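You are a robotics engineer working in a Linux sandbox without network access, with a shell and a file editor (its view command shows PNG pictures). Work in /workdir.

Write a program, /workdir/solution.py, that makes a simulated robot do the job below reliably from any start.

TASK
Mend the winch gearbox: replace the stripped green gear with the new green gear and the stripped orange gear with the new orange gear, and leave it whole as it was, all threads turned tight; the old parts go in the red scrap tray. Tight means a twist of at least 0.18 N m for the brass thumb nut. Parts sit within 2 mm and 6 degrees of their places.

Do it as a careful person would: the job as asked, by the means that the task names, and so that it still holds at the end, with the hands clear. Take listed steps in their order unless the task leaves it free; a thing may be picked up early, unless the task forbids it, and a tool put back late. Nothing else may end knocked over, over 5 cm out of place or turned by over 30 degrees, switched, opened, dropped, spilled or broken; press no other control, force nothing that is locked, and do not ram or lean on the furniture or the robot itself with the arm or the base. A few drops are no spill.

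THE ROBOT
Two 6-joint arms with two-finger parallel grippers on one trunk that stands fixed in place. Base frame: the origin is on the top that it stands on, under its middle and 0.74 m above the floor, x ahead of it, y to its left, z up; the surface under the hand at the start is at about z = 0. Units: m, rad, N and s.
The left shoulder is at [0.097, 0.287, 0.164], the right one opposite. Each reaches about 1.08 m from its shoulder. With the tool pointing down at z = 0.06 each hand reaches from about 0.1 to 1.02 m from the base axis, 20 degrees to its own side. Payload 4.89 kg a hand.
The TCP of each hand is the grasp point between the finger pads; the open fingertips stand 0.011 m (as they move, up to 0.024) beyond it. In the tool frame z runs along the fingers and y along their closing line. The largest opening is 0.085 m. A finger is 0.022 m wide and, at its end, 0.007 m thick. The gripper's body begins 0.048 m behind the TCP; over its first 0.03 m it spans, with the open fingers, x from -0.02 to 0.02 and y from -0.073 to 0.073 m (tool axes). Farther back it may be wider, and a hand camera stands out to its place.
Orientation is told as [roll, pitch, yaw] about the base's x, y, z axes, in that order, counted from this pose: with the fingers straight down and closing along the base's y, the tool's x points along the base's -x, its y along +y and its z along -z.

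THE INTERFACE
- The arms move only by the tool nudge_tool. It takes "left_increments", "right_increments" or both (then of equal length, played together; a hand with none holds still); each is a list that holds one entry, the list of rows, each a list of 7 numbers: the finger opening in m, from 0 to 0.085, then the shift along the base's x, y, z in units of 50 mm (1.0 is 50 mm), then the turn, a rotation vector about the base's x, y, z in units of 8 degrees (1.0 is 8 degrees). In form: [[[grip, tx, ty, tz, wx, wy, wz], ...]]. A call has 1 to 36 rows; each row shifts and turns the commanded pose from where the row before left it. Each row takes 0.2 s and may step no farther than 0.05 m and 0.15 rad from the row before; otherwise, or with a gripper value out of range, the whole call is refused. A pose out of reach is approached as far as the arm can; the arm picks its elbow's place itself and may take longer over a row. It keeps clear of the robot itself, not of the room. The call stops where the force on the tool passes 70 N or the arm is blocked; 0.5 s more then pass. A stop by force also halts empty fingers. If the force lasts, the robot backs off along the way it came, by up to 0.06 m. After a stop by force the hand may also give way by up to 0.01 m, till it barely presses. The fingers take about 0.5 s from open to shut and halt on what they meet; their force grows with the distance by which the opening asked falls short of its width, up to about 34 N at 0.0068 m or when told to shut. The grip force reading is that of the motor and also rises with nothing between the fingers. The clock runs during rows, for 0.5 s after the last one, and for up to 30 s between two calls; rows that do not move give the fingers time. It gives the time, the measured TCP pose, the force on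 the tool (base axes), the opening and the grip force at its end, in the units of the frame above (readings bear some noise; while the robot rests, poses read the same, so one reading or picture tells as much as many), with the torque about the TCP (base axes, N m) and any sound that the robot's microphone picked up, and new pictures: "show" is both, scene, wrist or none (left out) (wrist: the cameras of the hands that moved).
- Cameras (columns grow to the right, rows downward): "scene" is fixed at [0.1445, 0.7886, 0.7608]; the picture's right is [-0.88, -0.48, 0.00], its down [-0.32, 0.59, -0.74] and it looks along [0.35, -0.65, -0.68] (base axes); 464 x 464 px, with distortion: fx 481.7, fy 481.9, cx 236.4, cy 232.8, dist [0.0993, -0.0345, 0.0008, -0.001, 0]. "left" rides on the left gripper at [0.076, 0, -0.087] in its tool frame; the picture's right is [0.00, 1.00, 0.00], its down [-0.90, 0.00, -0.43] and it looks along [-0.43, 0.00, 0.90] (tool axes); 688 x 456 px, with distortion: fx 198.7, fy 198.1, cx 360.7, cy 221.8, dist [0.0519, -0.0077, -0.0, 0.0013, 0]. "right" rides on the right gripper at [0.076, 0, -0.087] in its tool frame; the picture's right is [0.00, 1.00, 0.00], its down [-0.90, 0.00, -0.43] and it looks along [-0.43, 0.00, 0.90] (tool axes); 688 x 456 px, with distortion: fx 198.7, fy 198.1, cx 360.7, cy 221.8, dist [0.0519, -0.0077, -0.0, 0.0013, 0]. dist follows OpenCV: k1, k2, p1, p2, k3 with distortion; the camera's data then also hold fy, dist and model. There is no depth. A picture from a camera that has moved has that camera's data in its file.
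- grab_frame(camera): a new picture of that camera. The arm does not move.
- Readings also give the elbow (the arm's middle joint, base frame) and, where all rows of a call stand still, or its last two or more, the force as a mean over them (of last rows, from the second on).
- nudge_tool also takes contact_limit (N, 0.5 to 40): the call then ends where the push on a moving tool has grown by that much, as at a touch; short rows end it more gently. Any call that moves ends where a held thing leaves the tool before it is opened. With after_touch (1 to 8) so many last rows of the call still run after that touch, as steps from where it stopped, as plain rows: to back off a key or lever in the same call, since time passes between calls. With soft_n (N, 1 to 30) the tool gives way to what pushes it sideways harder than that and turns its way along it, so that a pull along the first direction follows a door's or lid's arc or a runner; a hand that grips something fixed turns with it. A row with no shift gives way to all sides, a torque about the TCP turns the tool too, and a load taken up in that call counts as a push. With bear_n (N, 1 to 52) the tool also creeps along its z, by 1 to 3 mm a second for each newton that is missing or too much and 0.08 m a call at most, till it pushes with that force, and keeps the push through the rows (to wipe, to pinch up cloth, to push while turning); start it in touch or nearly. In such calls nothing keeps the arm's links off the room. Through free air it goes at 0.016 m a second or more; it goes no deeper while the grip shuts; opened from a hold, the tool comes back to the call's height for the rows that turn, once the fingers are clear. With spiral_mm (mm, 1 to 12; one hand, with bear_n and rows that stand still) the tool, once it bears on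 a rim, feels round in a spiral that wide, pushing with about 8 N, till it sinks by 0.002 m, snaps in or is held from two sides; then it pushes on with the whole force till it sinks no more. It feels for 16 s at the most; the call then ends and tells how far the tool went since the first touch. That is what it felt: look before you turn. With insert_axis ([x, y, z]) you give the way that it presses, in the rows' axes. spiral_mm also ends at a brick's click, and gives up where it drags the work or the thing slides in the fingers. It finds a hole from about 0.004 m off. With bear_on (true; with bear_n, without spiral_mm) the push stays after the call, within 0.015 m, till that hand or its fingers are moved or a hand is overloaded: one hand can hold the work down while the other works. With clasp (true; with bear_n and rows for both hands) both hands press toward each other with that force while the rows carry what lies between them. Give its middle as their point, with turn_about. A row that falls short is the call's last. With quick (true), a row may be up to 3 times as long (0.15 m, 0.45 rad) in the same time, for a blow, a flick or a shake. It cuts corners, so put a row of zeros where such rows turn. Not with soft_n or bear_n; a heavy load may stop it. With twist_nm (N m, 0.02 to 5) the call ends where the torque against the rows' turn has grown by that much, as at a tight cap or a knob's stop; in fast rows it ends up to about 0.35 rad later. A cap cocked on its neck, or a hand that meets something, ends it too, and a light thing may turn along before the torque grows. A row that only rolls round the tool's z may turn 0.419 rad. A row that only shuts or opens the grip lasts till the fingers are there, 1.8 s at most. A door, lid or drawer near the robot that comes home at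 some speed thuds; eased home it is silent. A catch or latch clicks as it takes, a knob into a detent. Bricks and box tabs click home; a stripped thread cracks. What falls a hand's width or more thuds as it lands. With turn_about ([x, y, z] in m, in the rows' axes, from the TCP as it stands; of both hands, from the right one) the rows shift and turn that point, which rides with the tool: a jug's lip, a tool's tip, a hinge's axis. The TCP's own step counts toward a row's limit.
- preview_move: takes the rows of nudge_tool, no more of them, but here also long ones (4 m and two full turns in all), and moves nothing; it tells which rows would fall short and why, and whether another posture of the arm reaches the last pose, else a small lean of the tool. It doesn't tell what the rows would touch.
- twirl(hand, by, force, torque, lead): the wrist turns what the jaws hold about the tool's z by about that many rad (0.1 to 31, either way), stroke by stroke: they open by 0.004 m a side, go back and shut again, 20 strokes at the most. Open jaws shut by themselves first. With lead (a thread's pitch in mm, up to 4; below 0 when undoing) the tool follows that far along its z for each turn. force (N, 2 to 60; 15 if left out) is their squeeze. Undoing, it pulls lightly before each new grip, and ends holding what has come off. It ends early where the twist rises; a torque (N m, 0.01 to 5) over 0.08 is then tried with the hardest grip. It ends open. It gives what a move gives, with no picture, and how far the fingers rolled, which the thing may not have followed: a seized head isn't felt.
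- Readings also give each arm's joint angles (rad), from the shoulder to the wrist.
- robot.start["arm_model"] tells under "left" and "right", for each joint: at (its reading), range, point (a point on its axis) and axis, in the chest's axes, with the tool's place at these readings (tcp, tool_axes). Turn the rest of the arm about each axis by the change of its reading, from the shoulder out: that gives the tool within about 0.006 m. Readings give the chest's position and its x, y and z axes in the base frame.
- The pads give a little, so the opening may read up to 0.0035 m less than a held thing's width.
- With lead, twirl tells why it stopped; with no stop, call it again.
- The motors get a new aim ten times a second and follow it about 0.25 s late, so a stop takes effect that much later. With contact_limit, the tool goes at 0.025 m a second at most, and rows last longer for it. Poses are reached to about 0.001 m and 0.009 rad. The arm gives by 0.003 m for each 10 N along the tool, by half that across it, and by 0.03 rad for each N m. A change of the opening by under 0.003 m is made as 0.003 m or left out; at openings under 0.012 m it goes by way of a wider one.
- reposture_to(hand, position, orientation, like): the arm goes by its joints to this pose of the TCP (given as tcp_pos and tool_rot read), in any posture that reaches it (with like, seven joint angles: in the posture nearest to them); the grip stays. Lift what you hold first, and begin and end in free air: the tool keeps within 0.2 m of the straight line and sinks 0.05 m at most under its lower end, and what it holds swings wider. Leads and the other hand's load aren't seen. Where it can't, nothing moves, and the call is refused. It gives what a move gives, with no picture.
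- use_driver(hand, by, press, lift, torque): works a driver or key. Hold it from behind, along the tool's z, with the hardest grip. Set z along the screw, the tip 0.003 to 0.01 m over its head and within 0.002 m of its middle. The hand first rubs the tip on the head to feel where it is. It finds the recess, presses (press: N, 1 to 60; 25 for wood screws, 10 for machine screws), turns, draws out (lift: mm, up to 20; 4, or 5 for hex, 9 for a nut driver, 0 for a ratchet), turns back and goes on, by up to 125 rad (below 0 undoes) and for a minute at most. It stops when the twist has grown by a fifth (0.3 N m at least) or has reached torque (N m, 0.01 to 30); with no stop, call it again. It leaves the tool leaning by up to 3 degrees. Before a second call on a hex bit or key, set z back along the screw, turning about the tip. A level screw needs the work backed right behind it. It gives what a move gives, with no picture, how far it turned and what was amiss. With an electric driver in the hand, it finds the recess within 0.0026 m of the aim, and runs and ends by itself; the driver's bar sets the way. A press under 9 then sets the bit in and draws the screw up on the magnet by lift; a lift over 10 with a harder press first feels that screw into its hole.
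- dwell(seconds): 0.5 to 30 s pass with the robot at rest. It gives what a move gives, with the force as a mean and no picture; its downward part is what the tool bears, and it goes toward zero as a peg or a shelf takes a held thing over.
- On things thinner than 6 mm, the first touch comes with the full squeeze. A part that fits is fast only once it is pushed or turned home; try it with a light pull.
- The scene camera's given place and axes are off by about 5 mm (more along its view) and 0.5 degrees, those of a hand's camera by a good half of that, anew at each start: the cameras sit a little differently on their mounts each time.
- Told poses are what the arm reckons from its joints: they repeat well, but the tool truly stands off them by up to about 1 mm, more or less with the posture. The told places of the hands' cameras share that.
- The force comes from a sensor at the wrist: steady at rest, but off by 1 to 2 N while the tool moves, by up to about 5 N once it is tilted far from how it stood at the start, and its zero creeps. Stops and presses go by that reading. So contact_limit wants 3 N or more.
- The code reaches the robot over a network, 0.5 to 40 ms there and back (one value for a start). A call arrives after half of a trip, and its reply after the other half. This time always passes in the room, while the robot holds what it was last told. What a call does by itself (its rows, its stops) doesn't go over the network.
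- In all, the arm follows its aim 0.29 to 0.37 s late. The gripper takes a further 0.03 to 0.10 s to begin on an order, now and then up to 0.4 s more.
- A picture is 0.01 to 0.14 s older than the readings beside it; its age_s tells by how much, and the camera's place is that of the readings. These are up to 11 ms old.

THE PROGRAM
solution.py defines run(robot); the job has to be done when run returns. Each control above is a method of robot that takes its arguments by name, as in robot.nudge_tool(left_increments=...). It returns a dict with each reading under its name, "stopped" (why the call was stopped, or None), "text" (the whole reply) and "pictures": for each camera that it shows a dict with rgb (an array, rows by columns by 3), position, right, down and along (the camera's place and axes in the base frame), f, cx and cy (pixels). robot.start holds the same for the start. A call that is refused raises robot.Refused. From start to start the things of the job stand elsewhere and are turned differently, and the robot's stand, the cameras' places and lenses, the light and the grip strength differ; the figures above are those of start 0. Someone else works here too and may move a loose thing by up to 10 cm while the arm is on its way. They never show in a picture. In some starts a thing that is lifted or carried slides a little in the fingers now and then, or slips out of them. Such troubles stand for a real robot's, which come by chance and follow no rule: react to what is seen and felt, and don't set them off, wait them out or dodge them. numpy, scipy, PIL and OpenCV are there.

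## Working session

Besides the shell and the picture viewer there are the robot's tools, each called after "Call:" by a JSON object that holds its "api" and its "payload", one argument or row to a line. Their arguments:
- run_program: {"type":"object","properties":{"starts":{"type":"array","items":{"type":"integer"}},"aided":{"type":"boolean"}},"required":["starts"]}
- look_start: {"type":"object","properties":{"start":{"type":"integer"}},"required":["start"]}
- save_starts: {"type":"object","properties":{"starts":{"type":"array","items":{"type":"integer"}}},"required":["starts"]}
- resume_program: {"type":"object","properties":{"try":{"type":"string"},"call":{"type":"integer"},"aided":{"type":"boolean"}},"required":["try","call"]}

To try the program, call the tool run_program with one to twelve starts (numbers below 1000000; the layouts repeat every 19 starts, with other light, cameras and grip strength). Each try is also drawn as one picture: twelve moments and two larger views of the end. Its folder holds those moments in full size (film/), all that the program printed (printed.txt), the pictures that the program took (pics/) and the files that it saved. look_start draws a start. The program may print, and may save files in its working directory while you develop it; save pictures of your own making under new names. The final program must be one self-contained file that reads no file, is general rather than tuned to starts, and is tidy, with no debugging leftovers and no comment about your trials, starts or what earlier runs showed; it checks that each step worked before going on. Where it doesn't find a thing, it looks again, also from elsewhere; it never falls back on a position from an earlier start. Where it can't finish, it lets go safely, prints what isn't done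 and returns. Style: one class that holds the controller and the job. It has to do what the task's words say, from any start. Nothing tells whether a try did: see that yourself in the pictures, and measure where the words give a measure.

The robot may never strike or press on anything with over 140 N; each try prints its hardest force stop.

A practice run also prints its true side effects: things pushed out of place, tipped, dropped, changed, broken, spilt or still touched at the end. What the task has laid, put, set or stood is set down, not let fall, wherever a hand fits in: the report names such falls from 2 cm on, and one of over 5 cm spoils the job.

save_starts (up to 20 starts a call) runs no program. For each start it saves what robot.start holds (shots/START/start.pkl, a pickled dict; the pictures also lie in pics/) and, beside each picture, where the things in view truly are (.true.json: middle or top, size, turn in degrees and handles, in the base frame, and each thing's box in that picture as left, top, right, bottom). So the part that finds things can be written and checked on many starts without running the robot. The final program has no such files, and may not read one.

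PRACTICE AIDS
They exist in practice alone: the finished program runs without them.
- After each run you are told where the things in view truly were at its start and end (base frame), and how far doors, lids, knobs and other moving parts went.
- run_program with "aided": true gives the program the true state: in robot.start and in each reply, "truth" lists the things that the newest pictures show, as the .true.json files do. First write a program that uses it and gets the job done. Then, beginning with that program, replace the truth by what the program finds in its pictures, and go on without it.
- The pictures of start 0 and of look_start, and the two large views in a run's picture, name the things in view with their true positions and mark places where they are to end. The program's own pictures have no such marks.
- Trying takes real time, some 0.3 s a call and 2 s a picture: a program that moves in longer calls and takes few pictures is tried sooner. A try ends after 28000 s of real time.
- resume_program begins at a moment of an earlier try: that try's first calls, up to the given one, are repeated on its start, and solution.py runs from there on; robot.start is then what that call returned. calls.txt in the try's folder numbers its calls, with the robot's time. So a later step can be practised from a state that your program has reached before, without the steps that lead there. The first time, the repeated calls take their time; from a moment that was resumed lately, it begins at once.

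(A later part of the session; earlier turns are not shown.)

```bash
cd /workdir; ls; wc -l dev/main.py; sed -n 1,330p dev/main.py
```

```text
dev
log.txt
pics
runs
shots
solution.py
start0
1098 dev/main.py
"""Mends the winch gearbox: takes it apart, scraps the stripped gears, fits the new ones and builds it up again.

The left hand does the job by its own camera, which it first calibrates on the gearbox. The right hand only
fetches parts that lie too close to the left arm's foot.

A pose is [x, y, z, tilt about x, tilt about y, spin]. A part's origin is the middle of its underside. A hand's
x points away from its camera, its y along the closing line and its z up the fingers. The gearbox's origin is on
the table under the middle of the bar, with x toward the motor's end.

InterruptedError means that a step went wrong and may be tried again, RuntimeError that the job cannot go on.
"""
from types import SimpleNamespace

import cv2
import numpy as np
from scipy.optimize import least_squares
from scipy.spatial.transform import Rotation


def frame(pose):
    """The 4x4 matrix of a pose."""
    matrix = np.eye(4)
    matrix[:3, :3] = (Rotation.from_rotvec([pose[3], pose[4], 0]) * Rotation.from_rotvec([0, 0, pose[5]])).as_matrix()
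    matrix[:3, 3] = pose[:3]
    return matrix


def pose_of(matrix):
    """The pose of a 4x4 matrix."""
    axis = np.cross([0, 0, 1], matrix[:3, 2])
    tilt = axis * np.arctan2(np.linalg.norm(axis), matrix[2, 2]) / max(np.linalg.norm(axis), 1e-12)
    level = Rotation.from_rotvec(-tilt).as_matrix() @ matrix[:3, :3]
    return np.r_[matrix[:3, 3], tilt[:2], np.arctan2(level[1, 0], level[0, 0])]


def at(x=0.0, y=0.0, z=0.0, spin=0.0):
    """An upright pose, or a change of pose."""
    return np.array([x, y, z, 0.0, 0.0, spin])


def apply(matrix, points):
    return np.asarray(points) @ matrix[:3, :3].T + matrix[:3, 3]


def distance(a, b):
    """The distance between two poses or points, seen from above."""
    return np.hypot(a[0] - b[0], a[1] - b[1])


def tilt(pose):
    return np.hypot(pose[3], pose[4])


def angle_between(a, b):
    """The most that it takes to turn one pose into another."""
    return tilt(a - b) + abs(a[5] - b[5])


def grid(xs, ys, z=0.0):
    return np.stack(np.broadcast_arrays(np.asarray(xs)[:, None], np.asarray(ys), z), -1)


def rings(*profile):
    """Points on the circles of a round body, each given by its radius and height."""
    return np.array([[*radius * way, z] for radius, z in profile for way in COMPASS])


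def extent(points):
    """How far the points reach in each direction of the compass."""
    return np.max(points[:, :2] @ COMPASS.T, 0)


def edge(corners, tint, count, wall=0.0):
    """Outline rows (point, outward normal, height of the wall below, tint) along a line with the face on its left."""
    corners = np.asarray(corners, float)
    lengths = np.r_[0, np.cumsum(np.linalg.norm(np.diff(corners, axis=0), axis=1))]
    along = (np.arange(count) + 0.5) / count * lengths[-1]
    points = np.column_stack([np.interp(along, lengths, corners[:, k]) for k in range(3)])
    normals = np.cross(np.diff(corners, axis=0)[np.searchsorted(lengths, along) - 1], [0, 0, 1])
    normals /= np.linalg.norm(normals, axis=1, keepdims=True)
    return np.column_stack([points, normals, np.full(count, wall), np.tile(tint, (count, 1))])


def circle(x, y, z, radius, tint, count, wall=0.0):
    reach = radius / np.cos(np.pi / count)
    corners = [[x + reach * np.cos(a), y + reach * np.sin(a), z] for a in np.linspace(0, 2 * np.pi, count + 1)]
    return edge(corners, tint, count, wall)


def rectangle(x0, x1, y0, y1, z, tint, count, wall=0.0):
    return edge([[x0, y0, z], [x1, y0, z], [x1, y1, z], [x0, y1, z], [x0, y0, z]], tint, count, wall)


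def gear_outline(tint, height):
    tooth = [(-0.334, 0.0214), (-0.142, 0.0253), (0.142, 0.0253), (0.334, 0.0214)]
    corners = [[r * np.cos((k + share) * TOOTH_ANGLE), r * np.sin((k + share) * TOOTH_ANGLE), 0.008]
               for k in range(24) for share, r in tooth]
    return np.vstack([edge(corners + corners[:1], tint, 240), circle(0, 0, height, 0.0033, -tint, 12)])


# The robot.
SIDES = {"left": 1, "right": -1}
FEET = {"left": np.array([0.06, 0.42]), "right": np.array([0.06, -0.42])}
STANDS = [(at(), (0.06, 0.055), 0.15), *((at(*foot), (0.07, 0.07), 0.15) for foot in FEET.values())]
FOOT_ROOM = 0.275
WRIST_OFFSET = 0.134
WIDE_OPEN = 0.085
LEANS = np.radians([-36, 54])
LOOKOUTS = [at(0.33, 0.0, 0.42), at(0.30, 0.15, 0.42, -0.8), at(0.30, -0.15, 0.42, 0.8), at(0.42, 0.0, 0.42),
            at(0.30, -0.20, 0.42, -1.6), at(0.40, 0.25, 0.42, 1.6)]
PART_LEVEL = 0.008
TABLE = grid(np.arange(0.03, 0.66, 0.002), np.arange(-0.7, 0.7, 0.002), PART_LEVEL)
COMPASS = np.array([[np.cos(angle), np.sin(angle)] for angle in np.radians(np.arange(0, 360, 15))])

# Tints weigh red, green and blue so that a face comes out brighter than what lies around it.
LIGHT = np.array([1.0, 1.0, 1.0]) / 3
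DARK = np.array([-1.0, 0.0, 0.0])
RED = np.array([0.7, -0.7, 0.0])
GREEN = np.array([-0.72, 1.0, -0.28])
ORANGE = np.array([1.0, -0.5, -0.5])
BLUE = np.array([-0.6, -0.3, 0.6])
BRASS = np.array([0.0, 1.0, -1.0])

# The ranges of log(red / green) and log(blue / green), counted from the table's own colour.
COLOURS = {
    "wood": ((-0.12, 0.12), (-0.16, 0.16)),
    "green": ((-9.0, -0.38), (-9.0, 0.25)),
    "orange": ((0.22, 1.0), (-9.0, -0.18)),
    "blue": ((-9.0, -0.35), (0.62, 9.0)),
    "brass": ((-0.15, 0.18), (-9.0, -0.16)),
    "steel": ((-0.33, -0.08), (0.2, 0.55)),
}

# The gearbox and its parts.
TOOTH_ANGLE = 2 * np.pi / 24
STUD, GREEN_SHAFT, ORANGE_SHAFT, BLUE_SHAFT = 0.0893, 0.0231, -0.0131, -0.0493
PLATE_MIDDLE = at(y=0.012)
PLATE = np.vstack([rectangle(-0.1172, 0.1172, -0.0398, 0.0637, 0.008, DARK, 120, 0.008)]
                  + [circle(x, y, 0.0094, 0.004, LIGHT, 8) for x in (-0.1074, 0.1074) for y in (-0.03, 0.054)])
CLOSED_GEARBOX = np.vstack(
    [PLATE]
    + [circle(x, 0, 0.086, 0.0122, BRASS, 28, 0.0101) for x in (-STUD, STUD)]
    + [circle(x, 0, 0.086, 0.0032, -LIGHT, 10) for x in (-STUD, STUD)]
    + [edge([[-s * 0.075, -s * 0.0149, 0.0706], [s * 0.075, -s * 0.0149, 0.0706]], -BRASS, 24, 0.0046) for s in (-1, 1)])
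NUT = np.vstack([circle(0, 0, 0.015, 0.0122, BRASS, 36, 0.0101), circle(0, 0, 0.015, 0.0032, -LIGHT, 16)])
BAR = np.vstack([rectangle(-0.1033, 0.1033, -0.0149, 0.0149, 0.0045, -BRASS, 90, 0.0045),
                 rectangle(0.0325, 0.0631, -0.006, 0.006, 0.02, DARK, 20, 0.015)]
                + [circle(x, 0, 0.0045, 0.0036, BRASS - LIGHT, 10)
                   for x in (-STUD, BLUE_SHAFT, ORANGE_SHAFT, GREEN_SHAFT, STUD)])
BLOCKS = [(PLATE_MIDDLE, (0.118, 0.052), 0.01), (at(0.0595, 0.022), (0.014, 0.035), 0.04), (at(), (0.096, 0.007), 0.085)]
MOTOR = np.array([[x, y, z] for x in (0.048, 0.071) for y in (-0.012, 0.034) for z in (0.008, 0.028)])
FLAT_SLACK, LEANING_SLACK = at(0.003, 0.003, 0, 0.05), np.array([0.003, 0.003, 0.002, 0.1, 0.1, 0.05])
THREAD_TOP = 0.077
STROKE = np.radians(84)
STROKE_RISE = 0.001 * STROKE / (2 * np.pi)
ENOUGH_TWIST, WANTED_TWIST = 0.20, 0.25

# The scrap tray, and the leaflet that leans back from its origin, the middle of its lower edge.
TRAY_HALF, TRAY_RIM, TRAY_FLOOR = np.array([0.085, 0.06]), 0.03, 0.004
TRAY = rectangle(-TRAY_HALF[0], TRAY_HALF[0], -TRAY_HALF[1], TRAY_HALF[1], TRAY_RIM, RED, 48, TRAY_RIM)
LEAFLET_HALF, LEAFLET_TOP, LEAFLET_LEAN = 0.21, 0.265, 0.51
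LEAFLET = edge([[z * LEAFLET_LEAN, s * LEAFLET_HALF, z] for s, z in ((1, 0.1), (1, 0), (-1, 0), (-1, 0.1))], -BRASS, 36)


def new_part(name, kind, colour, outline, body, width, hold, seat, pin_top, sound=True):
    """body holds points of its hull, width and hold the opening and the hand's pose on it, seat its place in the gearbox."""
    return SimpleNamespace(name=name, kind=kind, colour=colour, outline=outline, body=body, half=body[:, :2].max(0),
                           width=width, hold=hold, seat=seat, pin_top=pin_top, sound=sound, pose=None, grasp=None)


def new_gear(name, colour, sound=True):
    tint, height, width, hold, shaft, foot = {
        "green": (GREEN, 0.034, 0.013, 0.0425, GREEN_SHAFT, 0.031),
        "orange": (ORANGE, 0.025, 0.013, 0.0415, ORANGE_SHAFT, 0.040),
        "blue": (BLUE, 0.016, 0.029, 0.0325, BLUE_SHAFT, 0.049),
    }[colour]
    body = rings((0.0253, 0), (0.0253, 0.008), (0.0145, 0.016), (0.0065, height))
    return new_part(name, "gear", colour, gear_outline(tint, height), body, width, at(z=hold),
                    at(shaft, 0, foot, np.pi), 0.074, sound)


def new_nut(name, stud):
    body = rings((0.007, 0), (0.0122, 0.0049), (0.0122, 0.015))
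    return new_part(name, "nut", "brass", NUT, body, 0.025, at(z=0.0265), at(stud, 0, 0.071, np.pi), 0.084)


def new_bar(name):
    body = np.vstack([*grid(np.linspace(-0.1033, 0.1033, 14), [-0.015, 0, 0.015]), [0.0478, 0, 0.02]])
    return new_part(name, "bar", "steel", BAR, body, 0.012, at(0.0478, 0, 0.0315), at(z=0.066), 0.084)


def finger_tip(opening):
    """The fingertips' z in the hand."""
    return -np.interp(opening, [0.025, 0.052, 0.085], [0.0237, 0.0205, 0.0107])


def hand_body(opening, load=None):
    """Points on the hull of the fingers, the gripper, its camera and the wrist, and of what they hold."""
    tip, half = finger_tip(opening), opening / 2
    sections = [(0.011, 0, half + 0.007, tip), (0.014, half, half + 0.02, 0.01), (0.02, half, half + 0.035, 0.03),
                (0.02, 0, 0.075, 0.048), (0.03, 0, 0.06, 0.065), (0.115, 0, 0.115, 0.27)]
    sections += [(size, 0, size, z) for size, z in zip(np.linspace(0.045, 0.07, 7), np.linspace(0.08, 0.2, 7))]
    points = [(a * x, b * y, z) for x, inner, outer, z in sections for y in np.linspace(inner, outer, 4)
              for a in (-1, 0, 1) for b in (-1, 1)]
    points += [(x, y, 0.07) for x in (-0.06, -0.08, -0.1) for y in (-0.025, 0, 0.025)]
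    return np.vstack([points, apply(frame(load.grasp), load.body)]) if load else np.array(points)


class GearboxMender:
    def __init__(self, robot):
        self.robot, self.reading = robot, robot.start
        self.hand = self.aim = self.grip = self.held = None
        self.eyes, self.overview = {}, None
        self.gearbox = self.tray = self.leaflet = None
        self.taken_spots, self.taken_slots, self.failed_grips = [], [], []
        self.nuts = [new_nut("the first nut", STUD), new_nut("the second nut", -STUD)]
        self.bar = new_bar("the bearing bar")
        self.blue = new_gear("the blue gear", "blue")
        self.old_gears = [new_gear(f"the stripped {colour} gear", colour, sound=False) for colour in ("orange", "green")]
        self.new_gears = [new_gear(f"the new {colour} gear", colour) for colour in ("green", "orange")]
        self.parts = [*self.nuts, self.bar, self.blue, *self.old_gears, *self.new_gears]

    # ---- Moving the working hand ----

    def read(self, name):
        return np.asarray(self.reading[f"{self.hand}_{name}"])

    def unwound(self, pose):
        """The same pose of the hand, with its spin counted within the wrist's range."""
        x, y = pose[:2] - FEET[self.hand]
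        middle = np.arctan2(y, x) + SIDES[self.hand] * np.arcsin(min(WRIST_OFFSET / np.hypot(x, y), 1))
        return np.r_[pose[:5], middle + (pose[5] - middle + np.pi) % (2 * np.pi) - np.pi]

    def tool(self):
        """The hand's measured pose."""
        matrix = frame(at(*self.read("tcp_pos")))
        matrix[:3, :3] = Rotation.from_euler("xyz", self.read("tool_rot")).as_matrix()
        return self.unwound(pose_of(matrix))

    def rows(self, waypoints, step, turn):
        """The increments that lead from the present aim through (pose, opening) waypoints."""
        rows, here = [], self.aim
        for pose, grip in waypoints:
            count = int(max(np.linalg.norm((pose - here)[:3]) / step, angle_between(pose, here) / turn)) + 1
            frames = [frame(between) for between in np.linspace(here, pose, count + 1)]
            for a, b in zip(frames, frames[1:]):
                turned = Rotation.from_matrix(b[:3, :3] @ a[:3, :3].T).as_rotvec(degrees=True)
                rows.append(np.r_[grip, (b[:3, 3] - a[:3, 3]) / 0.05, turned / 8].tolist())
            here = pose
        return rows

    def play(self, waypoints, step=0.04, turn=0.13, **options):
        """Goes through (pose, opening) waypoints and tells whether the move was stopped."""
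        rows = self.rows(waypoints, step, turn)
        for first in range(0, len(rows), 36):
            self.reading = self.robot.nudge_tool(**{f"{self.hand}_increments": [rows[first:first + 36]]}, **options)
            if self.reading["stopped"]:
                break
        stopped = self.reading["stopped"] or ""
        goal, self.grip = waypoints[-1]
        miss = self.tool() - goal
        if stopped or "bear_n" in options or np.linalg.norm(miss[:3]) > 0.003 or np.linalg.norm(miss[3:]) > 0.03:
            self.aim = goal + miss
        elif self.held or self.read("grasp_force") < 5:
            self.aim = goal + 0.4 * miss
        else:
            self.aim = goal
        if self.held and ("left the tool" in stopped or self.read("opening") < self.held.width - 0.005):
            part, self.held = self.held, None
            part.pose = None
            raise InterruptedError(f"{part.name} slipped out of the fingers")
        return bool(stopped)

    def move(self, *poses, **options):
        return self.play([(pose, self.grip) for pose in poses], **options)

        self.play([(self.aim, opening)])

    def touch(self, rise, force=5):
        """Goes straight up or down, slowly, and tells whether that met resistance."""
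        return self.move(self.aim + at(z=rise), step=0.003, contact_limit=force)

    def take_hand(self, hand):
        self.hand = hand
        self.aim, self.grip = self.tool(), WIDE_OPEN

    def swing(self):
        """The way of the working arm round its own foot, from beside the work to where it is out of the other's way."""
        angles = SIDES[self.hand] * np.radians([0, 35, 70, 105, 140])
        return [at(*FEET[self.hand] + 0.36 * np.array([np.cos(angle), np.sin(angle)]), z, angle)
                for angle, z in zip(angles, np.linspace(0.42, 0.6, len(angles)))]

    def change_to(self, hand):
        """Swings the working arm away and the other one in."""
        self.travel(self.swing()[0], WIDE_OPEN)
        blocked = self.move(*self.swing()[1:])
        self.take_hand(hand)
        if blocked or self.move(*self.swing()[-2::-1]):
            raise RuntimeError("an arm is blocked")
        if hand not in self.eyes:
            self.calibrate(self.first_look(), PLATE)

    # ---- Keeping clear of things ----

    def ground(self, points, margin, without=None):
        """The height of what is known to stand within a margin of each point."""
        blocks = [(frame(part.pose), part.half, apply(frame(part.pose), part.body)[:, 2].max())
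                  for part in self.parts if part.pose is not None and part is not self.held and part is not without]
        blocks += [(frame(middle), half, top) for middle, half, top in STANDS]
        if self.gearbox is not None:
            blocks += [(self.gearbox @ frame(middle), half, top) for middle, half, top in BLOCKS]
        if self.tray is not None:
            blocks.append((frame(self.tray), TRAY_HALF, TRAY_RIM))
        heights = np.zeros(points.shape[:-1])
        for matrix, half, top in blocks:
            inside = np.all(np.abs(apply(np.linalg.inv(matrix), points)[..., :2]) < np.add(half, margin), -1)
            heights = np.maximum(heights, inside * top)
        if self.leaflet is not None:
            local = apply(np.linalg.inv(self.leaflet), points)
            face = np.clip((local[..., 0] + margin) / LEAFLET_LEAN, 0, LEAFLET_TOP)
            heights = np.maximum(heights, (np.abs(local[..., 1]) < LEAFLET_HALF + margin) * face)
        return heights

    def clearance(self, pose, opening, margin, load=None, without=None):
        """How far the hand at a pose, with its load, stays above the things below it."""
        points = apply(frame(pose), hand_body(opening, load))
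        return np.min(points[:, 2] - self.ground(points, margin, without))

    def route(self, goal, opening):
```

```bash
cd /workdir; sed -n 330,720p dev/main.py
```

```text
    def route(self, goal, opening):
        """Poses that lead to the goal round the arm's foot and over all that stands in the way."""
        count = int(max(distance(self.aim, goal) / 0.025, angle_between(self.aim, goal) / 0.12)) + 2
        path = np.linspace(self.aim, goal, count)
        outward = path[1:-1, :2] - FEET[self.hand]
        path[1:-1, :2] += outward * np.maximum(FOOT_ROOM / np.linalg.norm(outward, axis=1, keepdims=True) - 1, 0)
        if distance(self.aim, goal) > 0.005 or count > 2:
            if self.held:
                path[1:-1, 2] = path[:, 2].min()
            width = self.held.width if self.held else opening
            lowest = path[:, 2] + [0.015 - self.clearance(pose, width, 0.015, self.held) for pose in path]
            slope = 0.025 * np.abs(np.subtract.outer(np.arange(count), np.arange(count)))
            path[:, 2] = np.max(np.maximum(path[:, 2], lowest) - slope, axis=1)
        return [np.r_[self.aim[:2], path[0, 2], self.aim[3:]], *path[1:], goal]

    def travel(self, goal, opening=None):
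        goal = self.unwound(goal)
        opening = self.grip if opening is None else opening
        first, *rest = self.route(goal, opening)
        waypoints = [(first, self.grip)] + [(pose, opening) for pose in rest]
        stopped = self.play(waypoints, step=0.02 if self.held else 0.04)
        if stopped or np.linalg.norm((self.tool() - goal)[:3]) > 0.01:
            raise InterruptedError("the hand did not get to where it was sent")

    def reachable(self, goal):
        if distance(goal, FEET[self.hand]) < FOOT_ROOM:
            return False
        goal = self.unwound(goal)
        way = self.route(goal + at(z=0.04), self.grip)
        rows = self.rows([(pose, self.grip) for pose in way[::len(way) // 30 + 1] + [goal]], 1.0, 1.0)
        return "every row is in reach" in self.robot.preview_move(**{f"{self.hand}_increments": [rows]})

    # ---- Seeing ----

    def look(self):
        """A picture of the working hand's camera, its colours counted from the table's."""
        self.move(self.aim)
        picture = self.robot.grab_frame(camera=self.hand)["pictures"][self.hand]
        view = SimpleNamespace(rgb=cv2.GaussianBlur(picture["rgb"].astype(np.float32), (0, 0), 0.6), lens=picture,
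                               hand=frame(self.tool()), opening=self.read("opening"), eye=self.eyes.get(self.hand))
        if view.eye is None:
            camera = frame(at(*picture["position"]))
            axes = np.column_stack([picture["right"], picture["down"], picture["along"]])
            camera[:3, :3] = Rotation.from_matrix(axes).as_matrix()
            view.eye = self.eyes[self.hand] = SimpleNamespace(mount=np.linalg.inv(view.hand) @ camera)
            view.eye.white = np.median(self.sample(view, self.project(view, TABLE[30:200:4, 150:550:4])), axis=(0, 1))
        view.rgb /= view.eye.white
        return view

    @staticmethod
    def project(view, points, mount=None):
        camera = view.hand @ (view.eye.mount if mount is None else mount)
        local = (points - camera[:3, 3]) @ camera[:3, :3]
        depth = np.maximum(local[..., 2], 1e-3)
        x, y = local[..., 0] / depth, local[..., 1] / depth
        r2 = np.minimum(x * x + y * y, 6.0)
        k1, k2, p1, p2, k3 = view.lens["dist"]
        radial = 1 + r2 * (k1 + r2 * (k2 + r2 * k3))
        u = x * radial + 2 * p1 * x * y + p2 * (r2 + 2 * x * x)
        v = y * radial + p1 * (r2 + 2 * y * y) + 2 * p2 * x * y
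        return np.stack([view.lens["f"] * u + view.lens["cx"], view.lens["fy"] * v + view.lens["cy"]], -1)

    @staticmethod
    def sample(view, pixels):
        return cv2.remap(view.rgb, pixels.astype(np.float32), None, cv2.INTER_LINEAR, borderMode=cv2.BORDER_REPLICATE)

    def visible(self, view, points):
        """Which points lie inside the picture and not behind the gripper."""
        pixels = self.project(view, points)
        seen = np.all((pixels > 3) & (pixels < np.array(view.rgb.shape[1::-1]) - 4), -1)
        eye = view.eye.mount[:3, 3]
        ray = apply(np.linalg.inv(view.hand), points) - eye
        for side in (-0.012, 0.012):
            share = (side - eye[0]) / np.maximum(ray[..., 0], 1e-6)
            y = np.abs(eye[1] + share * ray[..., 1]) - view.opening / 2
            z = eye[2] + share * ray[..., 2] - finger_tip(view.opening)
            finger = (z > -0.002) & (y > -0.001) & (y < 0.012 + 1.1 * z)
            seen &= (share > 1) | ~(finger | (z > 0.055))
        return seen

    def shows(self, view, points, colour):
        """Which points of a grid are seen in a colour."""
        red, green, blue = np.moveaxis(np.log(self.sample(view, self.project(view, points)) + 0.04), -1, 0)
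        seen = self.visible(view, points)
        for ratio, (low, high) in zip((red - green, blue - green), COLOURS[colour]):
            seen &= (low < ratio) & (ratio < high)
        return seen

    def behind_leaflet(self, view, point):
        local = np.linalg.inv(self.leaflet)
        eye, end = apply(local @ view.hand, view.eye.mount[:3, 3]), apply(local, point)
        before, behind = eye @ [-1, 0, LEAFLET_LEAN], end @ [1, 0, -LEAFLET_LEAN] - 0.005
        return behind > 0 and abs(eye[1] + (end[1] - eye[1]) * before / (before + behind)) < LEAFLET_HALF + 0.005

    @staticmethod
    def shadow(view, points):
        """The x and y at which points appear on the level of the loose parts."""
        eye = apply(view.hand, view.eye.mount[:3, 3])
        return eye[:2] + (points[..., :2] - eye[:2]) * (eye[2] - PART_LEVEL) / (eye[2] - points[..., 2:])

    def patches(self, view, points, part):
        """The patches of a grid that may be the part, by colour and size, and that no known thing explains."""
        mask = self.shows(view, points, part.colour)
        hulls = [apply(frame(other.pose), other.body) for other in self.parts
                 if other is not part and other.colour == part.colour and other.pose is not None]
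        for hull in hulls + [apply(self.gearbox, MOTOR)] * (part.colour == "brass"):
            mask[mask] = np.any(points[mask, :2] @ COMPASS.T > extent(self.shadow(view, hull)) + 0.002, 1)
        mask = cv2.morphologyEx(mask.astype(np.uint8), cv2.MORPH_CLOSE, np.ones((3, 3)))
        _, labels, stats, _ = cv2.connectedComponentsWithStats(mask)
        shares = stats[:, cv2.CC_STAT_AREA] * distance(points[0, 0], points[0, 1]) ** 2 / (np.pi * part.half.prod())
        return [SimpleNamespace(share=share, middle=points[labels == label].mean(0), extent=extent(points[labels == label]))
                for label, share in enumerate(shares) if label and share > 0.3]

    @staticmethod
    def silhouette(view, outline, matrix):
        """The outline's points in its own frame, moved to the foot of every wall that faces the camera."""
        eye = apply(np.linalg.inv(matrix) @ view.hand, view.eye.mount[:3, 3])
        facing = np.sum((eye - outline[:, :3]) * outline[:, 3:6], 1) > 0
        return outline[:, :3] - np.outer(facing * outline[:, 6], [0, 0, 1])

    def scan(self, view, outline, poses, reach, step, parent=np.eye(4)):
        """Shifts the outline about each pose; gives the best share of it that lies on edges of its tint, and where."""
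        axes = [np.arange(-int(r / step), int(r / step) + 1) * step for r in reach]
        shifts = np.stack(np.meshgrid(*axes), -1).reshape(-1, 3)
        best = (-np.inf, None)
        for pose in poses:
            matrix = parent @ frame(pose)
            points = apply(matrix, self.silhouette(view, outline, matrix)) + (shifts @ parent[:3, :3].T)[:, None]
            across = step * outline[:, 3:6] @ matrix[:3, :3].T
            inside, outside = (self.sample(view, self.project(view, points + side * across)) for side in (-1, 1))
            votes = np.clip(np.sum((inside - outside) * outline[:, 7:], -1) / 0.15, -1, 1)
            seen = self.visible(view, points)
            scores = np.sum(votes * seen, 1) / np.maximum(seen.sum(1), 0.4 * len(outline))
            if scores.max() > best[0]:
                best = (scores.max(), pose + at(*shifts[scores.argmax()]))
        return best

    def edges(self, view, outline, matrix, reach):
        """The outline's points that have an edge of their tint within some pixels, with its normal and its place."""
        local = self.silhouette(view, outline, matrix)
        points = apply(matrix, local)
        pixels = self.project(view, points)
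        outward = outline[:, 3:6] @ matrix[:3, :3].T
        along = self.project(view, points + 1e-4 * np.cross(matrix[:3, 2], outward)) - pixels
        normals = along[:, ::-1] * [1, -1] / np.linalg.norm(along, axis=1, keepdims=True)
        normals *= np.sign(np.sum(normals * (self.project(view, points + 1e-4 * outward) - pixels), 1))[:, None]
        offsets = np.arange(-reach - 1, reach + 1.01, 0.5)
        profile = self.sample(view, pixels[:, None] + offsets[:, None] * normals[:, None])
        drop = profile[:, :-2] - profile[:, 2:]
        strength = np.linalg.norm(drop, axis=2)
        left, middle, right = strength[:, :-2], strength[:, 1:-1], strength[:, 2:]
        tinted = np.sum(drop[:, 1:-1] * outline[:, None, 7:], 2) > 0.008
        usable = (middle > left) & (middle >= right) & (middle > 0.03) & tinted
        offsets = offsets[2:-2] + 0.25 * (right - left) / np.maximum(2 * middle - left - right, 1e-9)
        merit = usable * np.sqrt(middle) * np.exp(-0.5 * (offsets / reach) ** 2)
        rows, best = np.arange(len(points)), merit.argmax(1)
        keep = usable[rows, best] & self.visible(view, points)
        return local[keep], normals[keep], (pixels + offsets[rows, best, None] * normals)[keep]

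    def fit(self, views, outline, pose, slack, parent=np.eye(4), mount_slack=np.zeros(6), reaches=(3, 2, 1.5)):
        """Draws the outline onto the views' edges; gives the share of it that matches them, and its pose.

        The slacks tell how far the pose and the camera's mount may be off; a mount with slack is corrected too.
        """
        eye, slack = views[0].eye, np.r_[slack, mount_slack]
        free, first_mount = slack > 0, eye.mount

        def unpack(values):
            change = np.zeros(12)
            change[free] = values * slack[free]
            return pose + change[:6], first_mount @ frame(change[6:])

        def misses(values):
            tried, mount = unpack(values)
            matrix = parent @ frame(tried)
            return np.concatenate([np.sum((self.project(view, apply(matrix, local), mount) - pixels) * normals, 1)
                                   for view, (local, normals, pixels) in zip(views, found)] + [values / 2])

        values, fitted = np.zeros(free.sum()), pose
        for reach in reaches:
            found = [self.edges(view, outline, parent @ frame(fitted), reach) for view in views]
            values = least_squares(misses, values, loss="cauchy", f_scale=reach / 4, max_nfev=15).x
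            fitted, eye.mount = unpack(values)
        seen = sum(self.visible(view, apply(parent @ frame(fitted), outline[:, :3])).sum() for view in views)
        return np.sum(np.abs(misses(values)[:-len(values)]) < 0.6) / max(seen, len(outline) / 4), fitted

    def fit_body(self, views, part, place):
        """Turns a round part until it covers the patches of its colour; gives the share that agrees, and its pose."""
        around = grid(*(middle + np.arange(-0.15, 0.15, 0.001) for middle in place[:2]), PART_LEVEL)
        found = [(view, patches) for view in views if (patches := self.patches(view, around, part))]
        if len(found) < 2:
            return 0.0, None
        steps = np.arange(-0.04, 0.041, 0.005)
        middles = np.vstack([grid(*np.add.outer(place[:2], steps), z).reshape(-1, 3) for z in np.arange(0.01, 0.1, 0.01)])
        gaps = [np.linalg.norm([self.shadow(view, middles) - patch.middle[:2] for patch in patches], axis=2)
                for view, patches in found]
        nearest = np.argmin(sum(np.minimum(gap.min(0), 0.03) for gap in gaps))
        found = [(view, patches[gap[:, nearest].argmin()]) for (view, patches), gap in zip(found, gaps)]

        def matrix(values, lean):
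            return frame([*middles[nearest] + values[:3], *lean, 0]) @ frame([0, 0, 0, *values[3:5], 0]) @ frame(at(z=-0.008))

        def misses(values, lean):
            """In millimetres; the last value is the width of the patches' pale fringe."""
            points = apply(matrix(values, lean), part.body)
            sunk = np.full(8 * len(found), min(points[:, 2].min(), 0))
            sides = [extent(self.shadow(view, points)) - values[5] - patch.extent for view, patch in found]
            return 1000 * np.concatenate([*sides, sunk, values[5:]])

        fits = []
        for lean in [angle * way for angle in np.radians([10, 60, 120, 170]) for way in COMPASS[::4]]:
            fit = least_squares(misses, np.zeros(6), args=(lean,), loss="cauchy", x_scale="jac", max_nfev=30)
            points = apply(matrix(fit.x, lean), part.body)
            floating = max(points[:, 2].min() - self.ground(points, 0.003, without=part).max() - 0.001, 0)
            cost = fit.cost / len(fit.fun) + 200 * floating
            fits.append((cost, np.mean(np.abs(fit.fun[:len(found) * len(COMPASS)]) < 1.5), pose_of(matrix(fit.x, lean))))
        return min(fits, key=lambda fit: fit[0])[1:]

    # ---- Finding things ----

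    def look_out(self):
        """Views of the whole table, from one place after another."""
        for lookout in LOOKOUTS:
            side = SIDES[self.hand]
            self.travel(lookout * [1, side, 1, 1, 1, side], None if self.held else WIDE_OPEN)
            yield self.look()

    def look_round(self, place):
        """Views of a place from four sides, each from as near as is safe."""
        for spin in np.radians([-135, -45, 45, 135]):
            poses = (pose_of(frame(at(*place[:2], 0, spin)) @ frame(at(-0.7 * z, 0, z))) for z in (0.1, 0.15, 0.22, 0.3))
            pose = next((pose for pose in poses
                         if pose[0] > 0.1 and self.clearance(pose, WIDE_OPEN, 0.02) > 0.04 and self.reachable(pose)), None)
            if pose is not None:
                self.travel(pose, WIDE_OPEN)
                yield self.look()

    def first_look(self):
        """Finds the leaflet and the gearbox, and gives the view that shows them."""
        for view in self.look_out():
            if self.find_leaflet(view) and (self.gearbox is not None or self.find_gearbox(view)):
                return view
        raise RuntimeError("the gearbox and its leaflet were not found")

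    def find_leaflet(self, view):
        poses = [at(0.48, spin=spin) for spin in np.radians(np.arange(-40, 41, 4))]
        score, pose = self.scan(view, LEAFLET, poses, (0.2, 0.35, 0), 0.01)
        if score > 0.5:
            self.leaflet = frame(self.fit([view], LEAFLET, pose, at(0.01, 0.01, 0, 0.05))[1])
        return self.leaflet is not None

    def find_gearbox(self, view):
        poses = [at(0.33, spin=spin) for spin in np.radians(np.arange(0, 180, 6))]
        _, middle = self.scan(view, rectangle(-0.118, 0.118, -0.052, 0.052, 0.006, DARK, 24), poses, (0.2, 0.35, 0), 0.01)
        poses = [pose_of(frame(middle + at(spin=spin)) @ frame(-PLATE_MIDDLE))
                 for spin in np.radians(np.add.outer([0, 180], [-4, -2, 0, 2, 4])).flat]
        score, pose = self.scan(view, CLOSED_GEARBOX[::2], poses, (0.012, 0.012, 0), 0.003)
        if score > 0.65:
            self.gearbox = frame(self.fit([view], CLOSED_GEARBOX, pose, at(0.01, 0.01, 0, 0.05))[1])
        return self.gearbox is not None

    def calibrate(self, overview, outline):
        """Looks at the gearbox from all sides; corrects the camera's mount by that, and gives the gearbox's pose."""
        views, pose = [overview], pose_of(self.gearbox)
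        for x, z, spin in ((0, 0.25, -90), (0.09, 0.13, 0), (-0.03, 0.13, 0), (-0.09, 0.13, 180), (0.09, 0.13, 180)):
            self.travel(pose_of(self.gearbox @ frame(at(x, 0, z, np.radians(spin)))))
            views.append(self.look())
        for count, reaches in ((2, (4, 3, 2)), (len(views), (10, 7, 5, 3, 2, 1.5))):
            quality, pose = self.fit(views[:count], outline, pose, at(0.01, 0.01, 0, 0.05),
                                     mount_slack=[0.004] * 3 + [0.005] * 3, reaches=reaches)
        if quality < 0.6:
            raise RuntimeError("the pictures of the gearbox do not agree")
        return pose

    def find_tray(self, view):
        """Looks for the tray, near its last place if it has one."""
        if self.tray is None:
            middle, reach, spins = at(0.32), (0.22, 0.55, 0), np.arange(0, 180, 6)
        else:
            middle, reach, spins = self.tray, (0.13, 0.13, 0), np.arange(-48, 49, 6)
        score, pose = self.scan(view, TRAY, [middle + at(spin=spin) for spin in np.radians(spins)], reach, 0.008)
        if score > 0.6:
            self.tray = self.fit([view], TRAY, pose, at(0.01, 0.01, 0, 0.05), reaches=(8, 5, 3, 2))[1]
        return score > 0.6

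    def seat(self, part, foot=None):
        """The part's pose on its pin: at home, or with its underside at some height."""
        pose = pose_of(self.gearbox @ frame(part.seat))
        return pose if foot is None else np.r_[pose[:2], foot, pose[3:]]

    def on_pin(self, part):
        return part.pose is not None and distance(part.pose, self.seat(part)) < 0.006

    def in_tray(self, pose):
        return bool(np.all(np.abs(apply(np.linalg.inv(frame(self.tray)), pose[:3])[:2]) < TRAY_HALF - 0.02))

    @staticmethod
    def phases(part, pose):
        """The pose with each of the turns that look different on a gear."""
        return [pose + at(spin=k / 6 * TOOTH_ANGLE) for k in range(6 if part.kind == "gear" else 1)]

    @staticmethod
    def overturned(part, pose):
        """Whether the part leans too much for its usual grip."""
        return tilt(pose) > (0.12 if part.kind == "nut" else 0.55)

    @staticmethod
    def convincing(part, quality):
        return quality > (0.55 if part.sound else 0.35)

    def spots(self, view, part):
        """Rough poses that the part may have by the patches of its colour, the likeliest first."""
        patches = [patch for patch in self.patches(view, TABLE, part)
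                   if patch.share < 3.5 and not self.behind_leaflet(view, patch.middle)]
        patches.sort(key=lambda patch: abs(np.log(patch.share)) + (self.ground(patch.middle, 0, without=part) > 0))
        for x, y, _ in (patch.middle for patch in patches[:3]):
            score, pose = 1.0, at(x, y)
            if part.kind == "bar":
                poses = [at(x, y, spin=spin) for spin in np.radians(np.arange(0, 360, 4))]
                score, pose = self.scan(view, part.outline[::2], poses, (0.05, 0.05, 0), 0.004)
            if score > 0.5:
                yield pose

    def examine(self, part, pose):
        """Looks from all sides at where the part may lie, in any position; measures it there and tells whether it does."""
        views, agreement = list(self.look_round(pose)), 1.0
        if part.kind != "bar":
            agreement, pose = self.fit_body(views, part, pose)
        if not views or agreement < 0.45:
            return False
        flat = at(*apply(frame(pose), part.body.mean(0) * [0, 0, 1])[:2], 0, pose[5])
        for guess, slack in ((flat, FLAT_SLACK), (pose, LEANING_SLACK)):
            if not self.overturned(part, guess):
                quality, fitted = max((self.fit(views, part.outline, start, slack, reaches=(8, 5, 3, 2, 1.5))
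                                       for start in self.phases(part, guess)), key=lambda fit: fit[0])
                if self.convincing(part, quality):
                    part.pose = fitted
                    return True
        if part.kind != "bar":
            part.pose = flat if tilt(pose) < 0.1 and pose[2] < 0.002 else pose
        return part.kind != "bar"

    def search(self, part):
        """Looks all over the table for a part and tells whether it is there."""
        tried = []
        for view in self.look_out():
            for pose in self.spots(view, part):
                if all(distance(pose, other) > 0.015 for other in tried) and self.examine(part, pose):
                    return True
                tried.append(pose)
        return False

    def locate(self, part):
        """Finds a part that was lost, on its pin or anywhere else."""
        self.move(self.aim + at(z=0.05))
        if not self.measure_on_pin(part) and not self.search(part):
            self.fetch(part)

    def measure(self, view, part):
        """Measures a part that stands near its expected pose; tells whether it does."""
        poses = self.phases(part, part.pose)
        if part.kind == "bar":
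            poses = [part.pose + at(spin=spin) for spin in np.radians(np.arange(-6, 7))]
        _, pose = self.scan(view, part.outline[::2], poses, (0.012, 0.012, 0), 0.001)
        quality, pose = self.fit([view], part.outline, pose, LEANING_SLACK if pose[2:5].any() else FLAT_SLACK)
        if self.convincing(part, quality):
            part.pose = pose
        return self.convincing(part, quality)

    def measure_on_pin(self, part):
        """Looks at the part's pin from above and measures how high the part sits; tells whether it is there."""
        foot = part.pin_top if part.pose is None else max(part.pose[2], part.seat[2])
        self.travel(self.holding(part, self.seat(part, foot + 0.04)), part.width + 0.018)
        view, span = self.look(), (part.pin_top - part.seat[2]) / 2
        poses = self.phases(part, self.seat(part, part.seat[2] + span))
        _, pose = self.scan(view, part.outline[::2], poses, (0, 0, span + 0.001), 0.001)
        _, centred = self.fit([view], part.outline, pose, at(0, 0, 0.003, 0.05 * (part.kind == "gear")))
        quality, free = self.fit([view], part.outline, centred, at(0.001, 0.001, 0.003, 0.05))
        foot = (centred[2] + free[2]) / 2
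        raised = foot > part.seat[2] + (0.003 if part.kind == "gear" else 0.0016)
        part.pose = self.seat(part, foot if raised else None) if self.convincing(part, quality) else None
        return part.pose is not None

    def at_home(self, part):
        return self.measure_on_pin(part) and part.pose[2] < part.seat[2] + 0.001

    def inspect(self, part):
        """Measures how the held part sits in the fingers."""
        view = self.look()
        _, pose = self.scan(view, part.outline[::2], self.phases(part, part.grasp), (0.006, 0.001, 0.006), 0.001, view.hand)
        quality, pose = self.fit([view], part.outline, pose, at(0.003, 0.003, 0.003, 0.05), view.hand)
```

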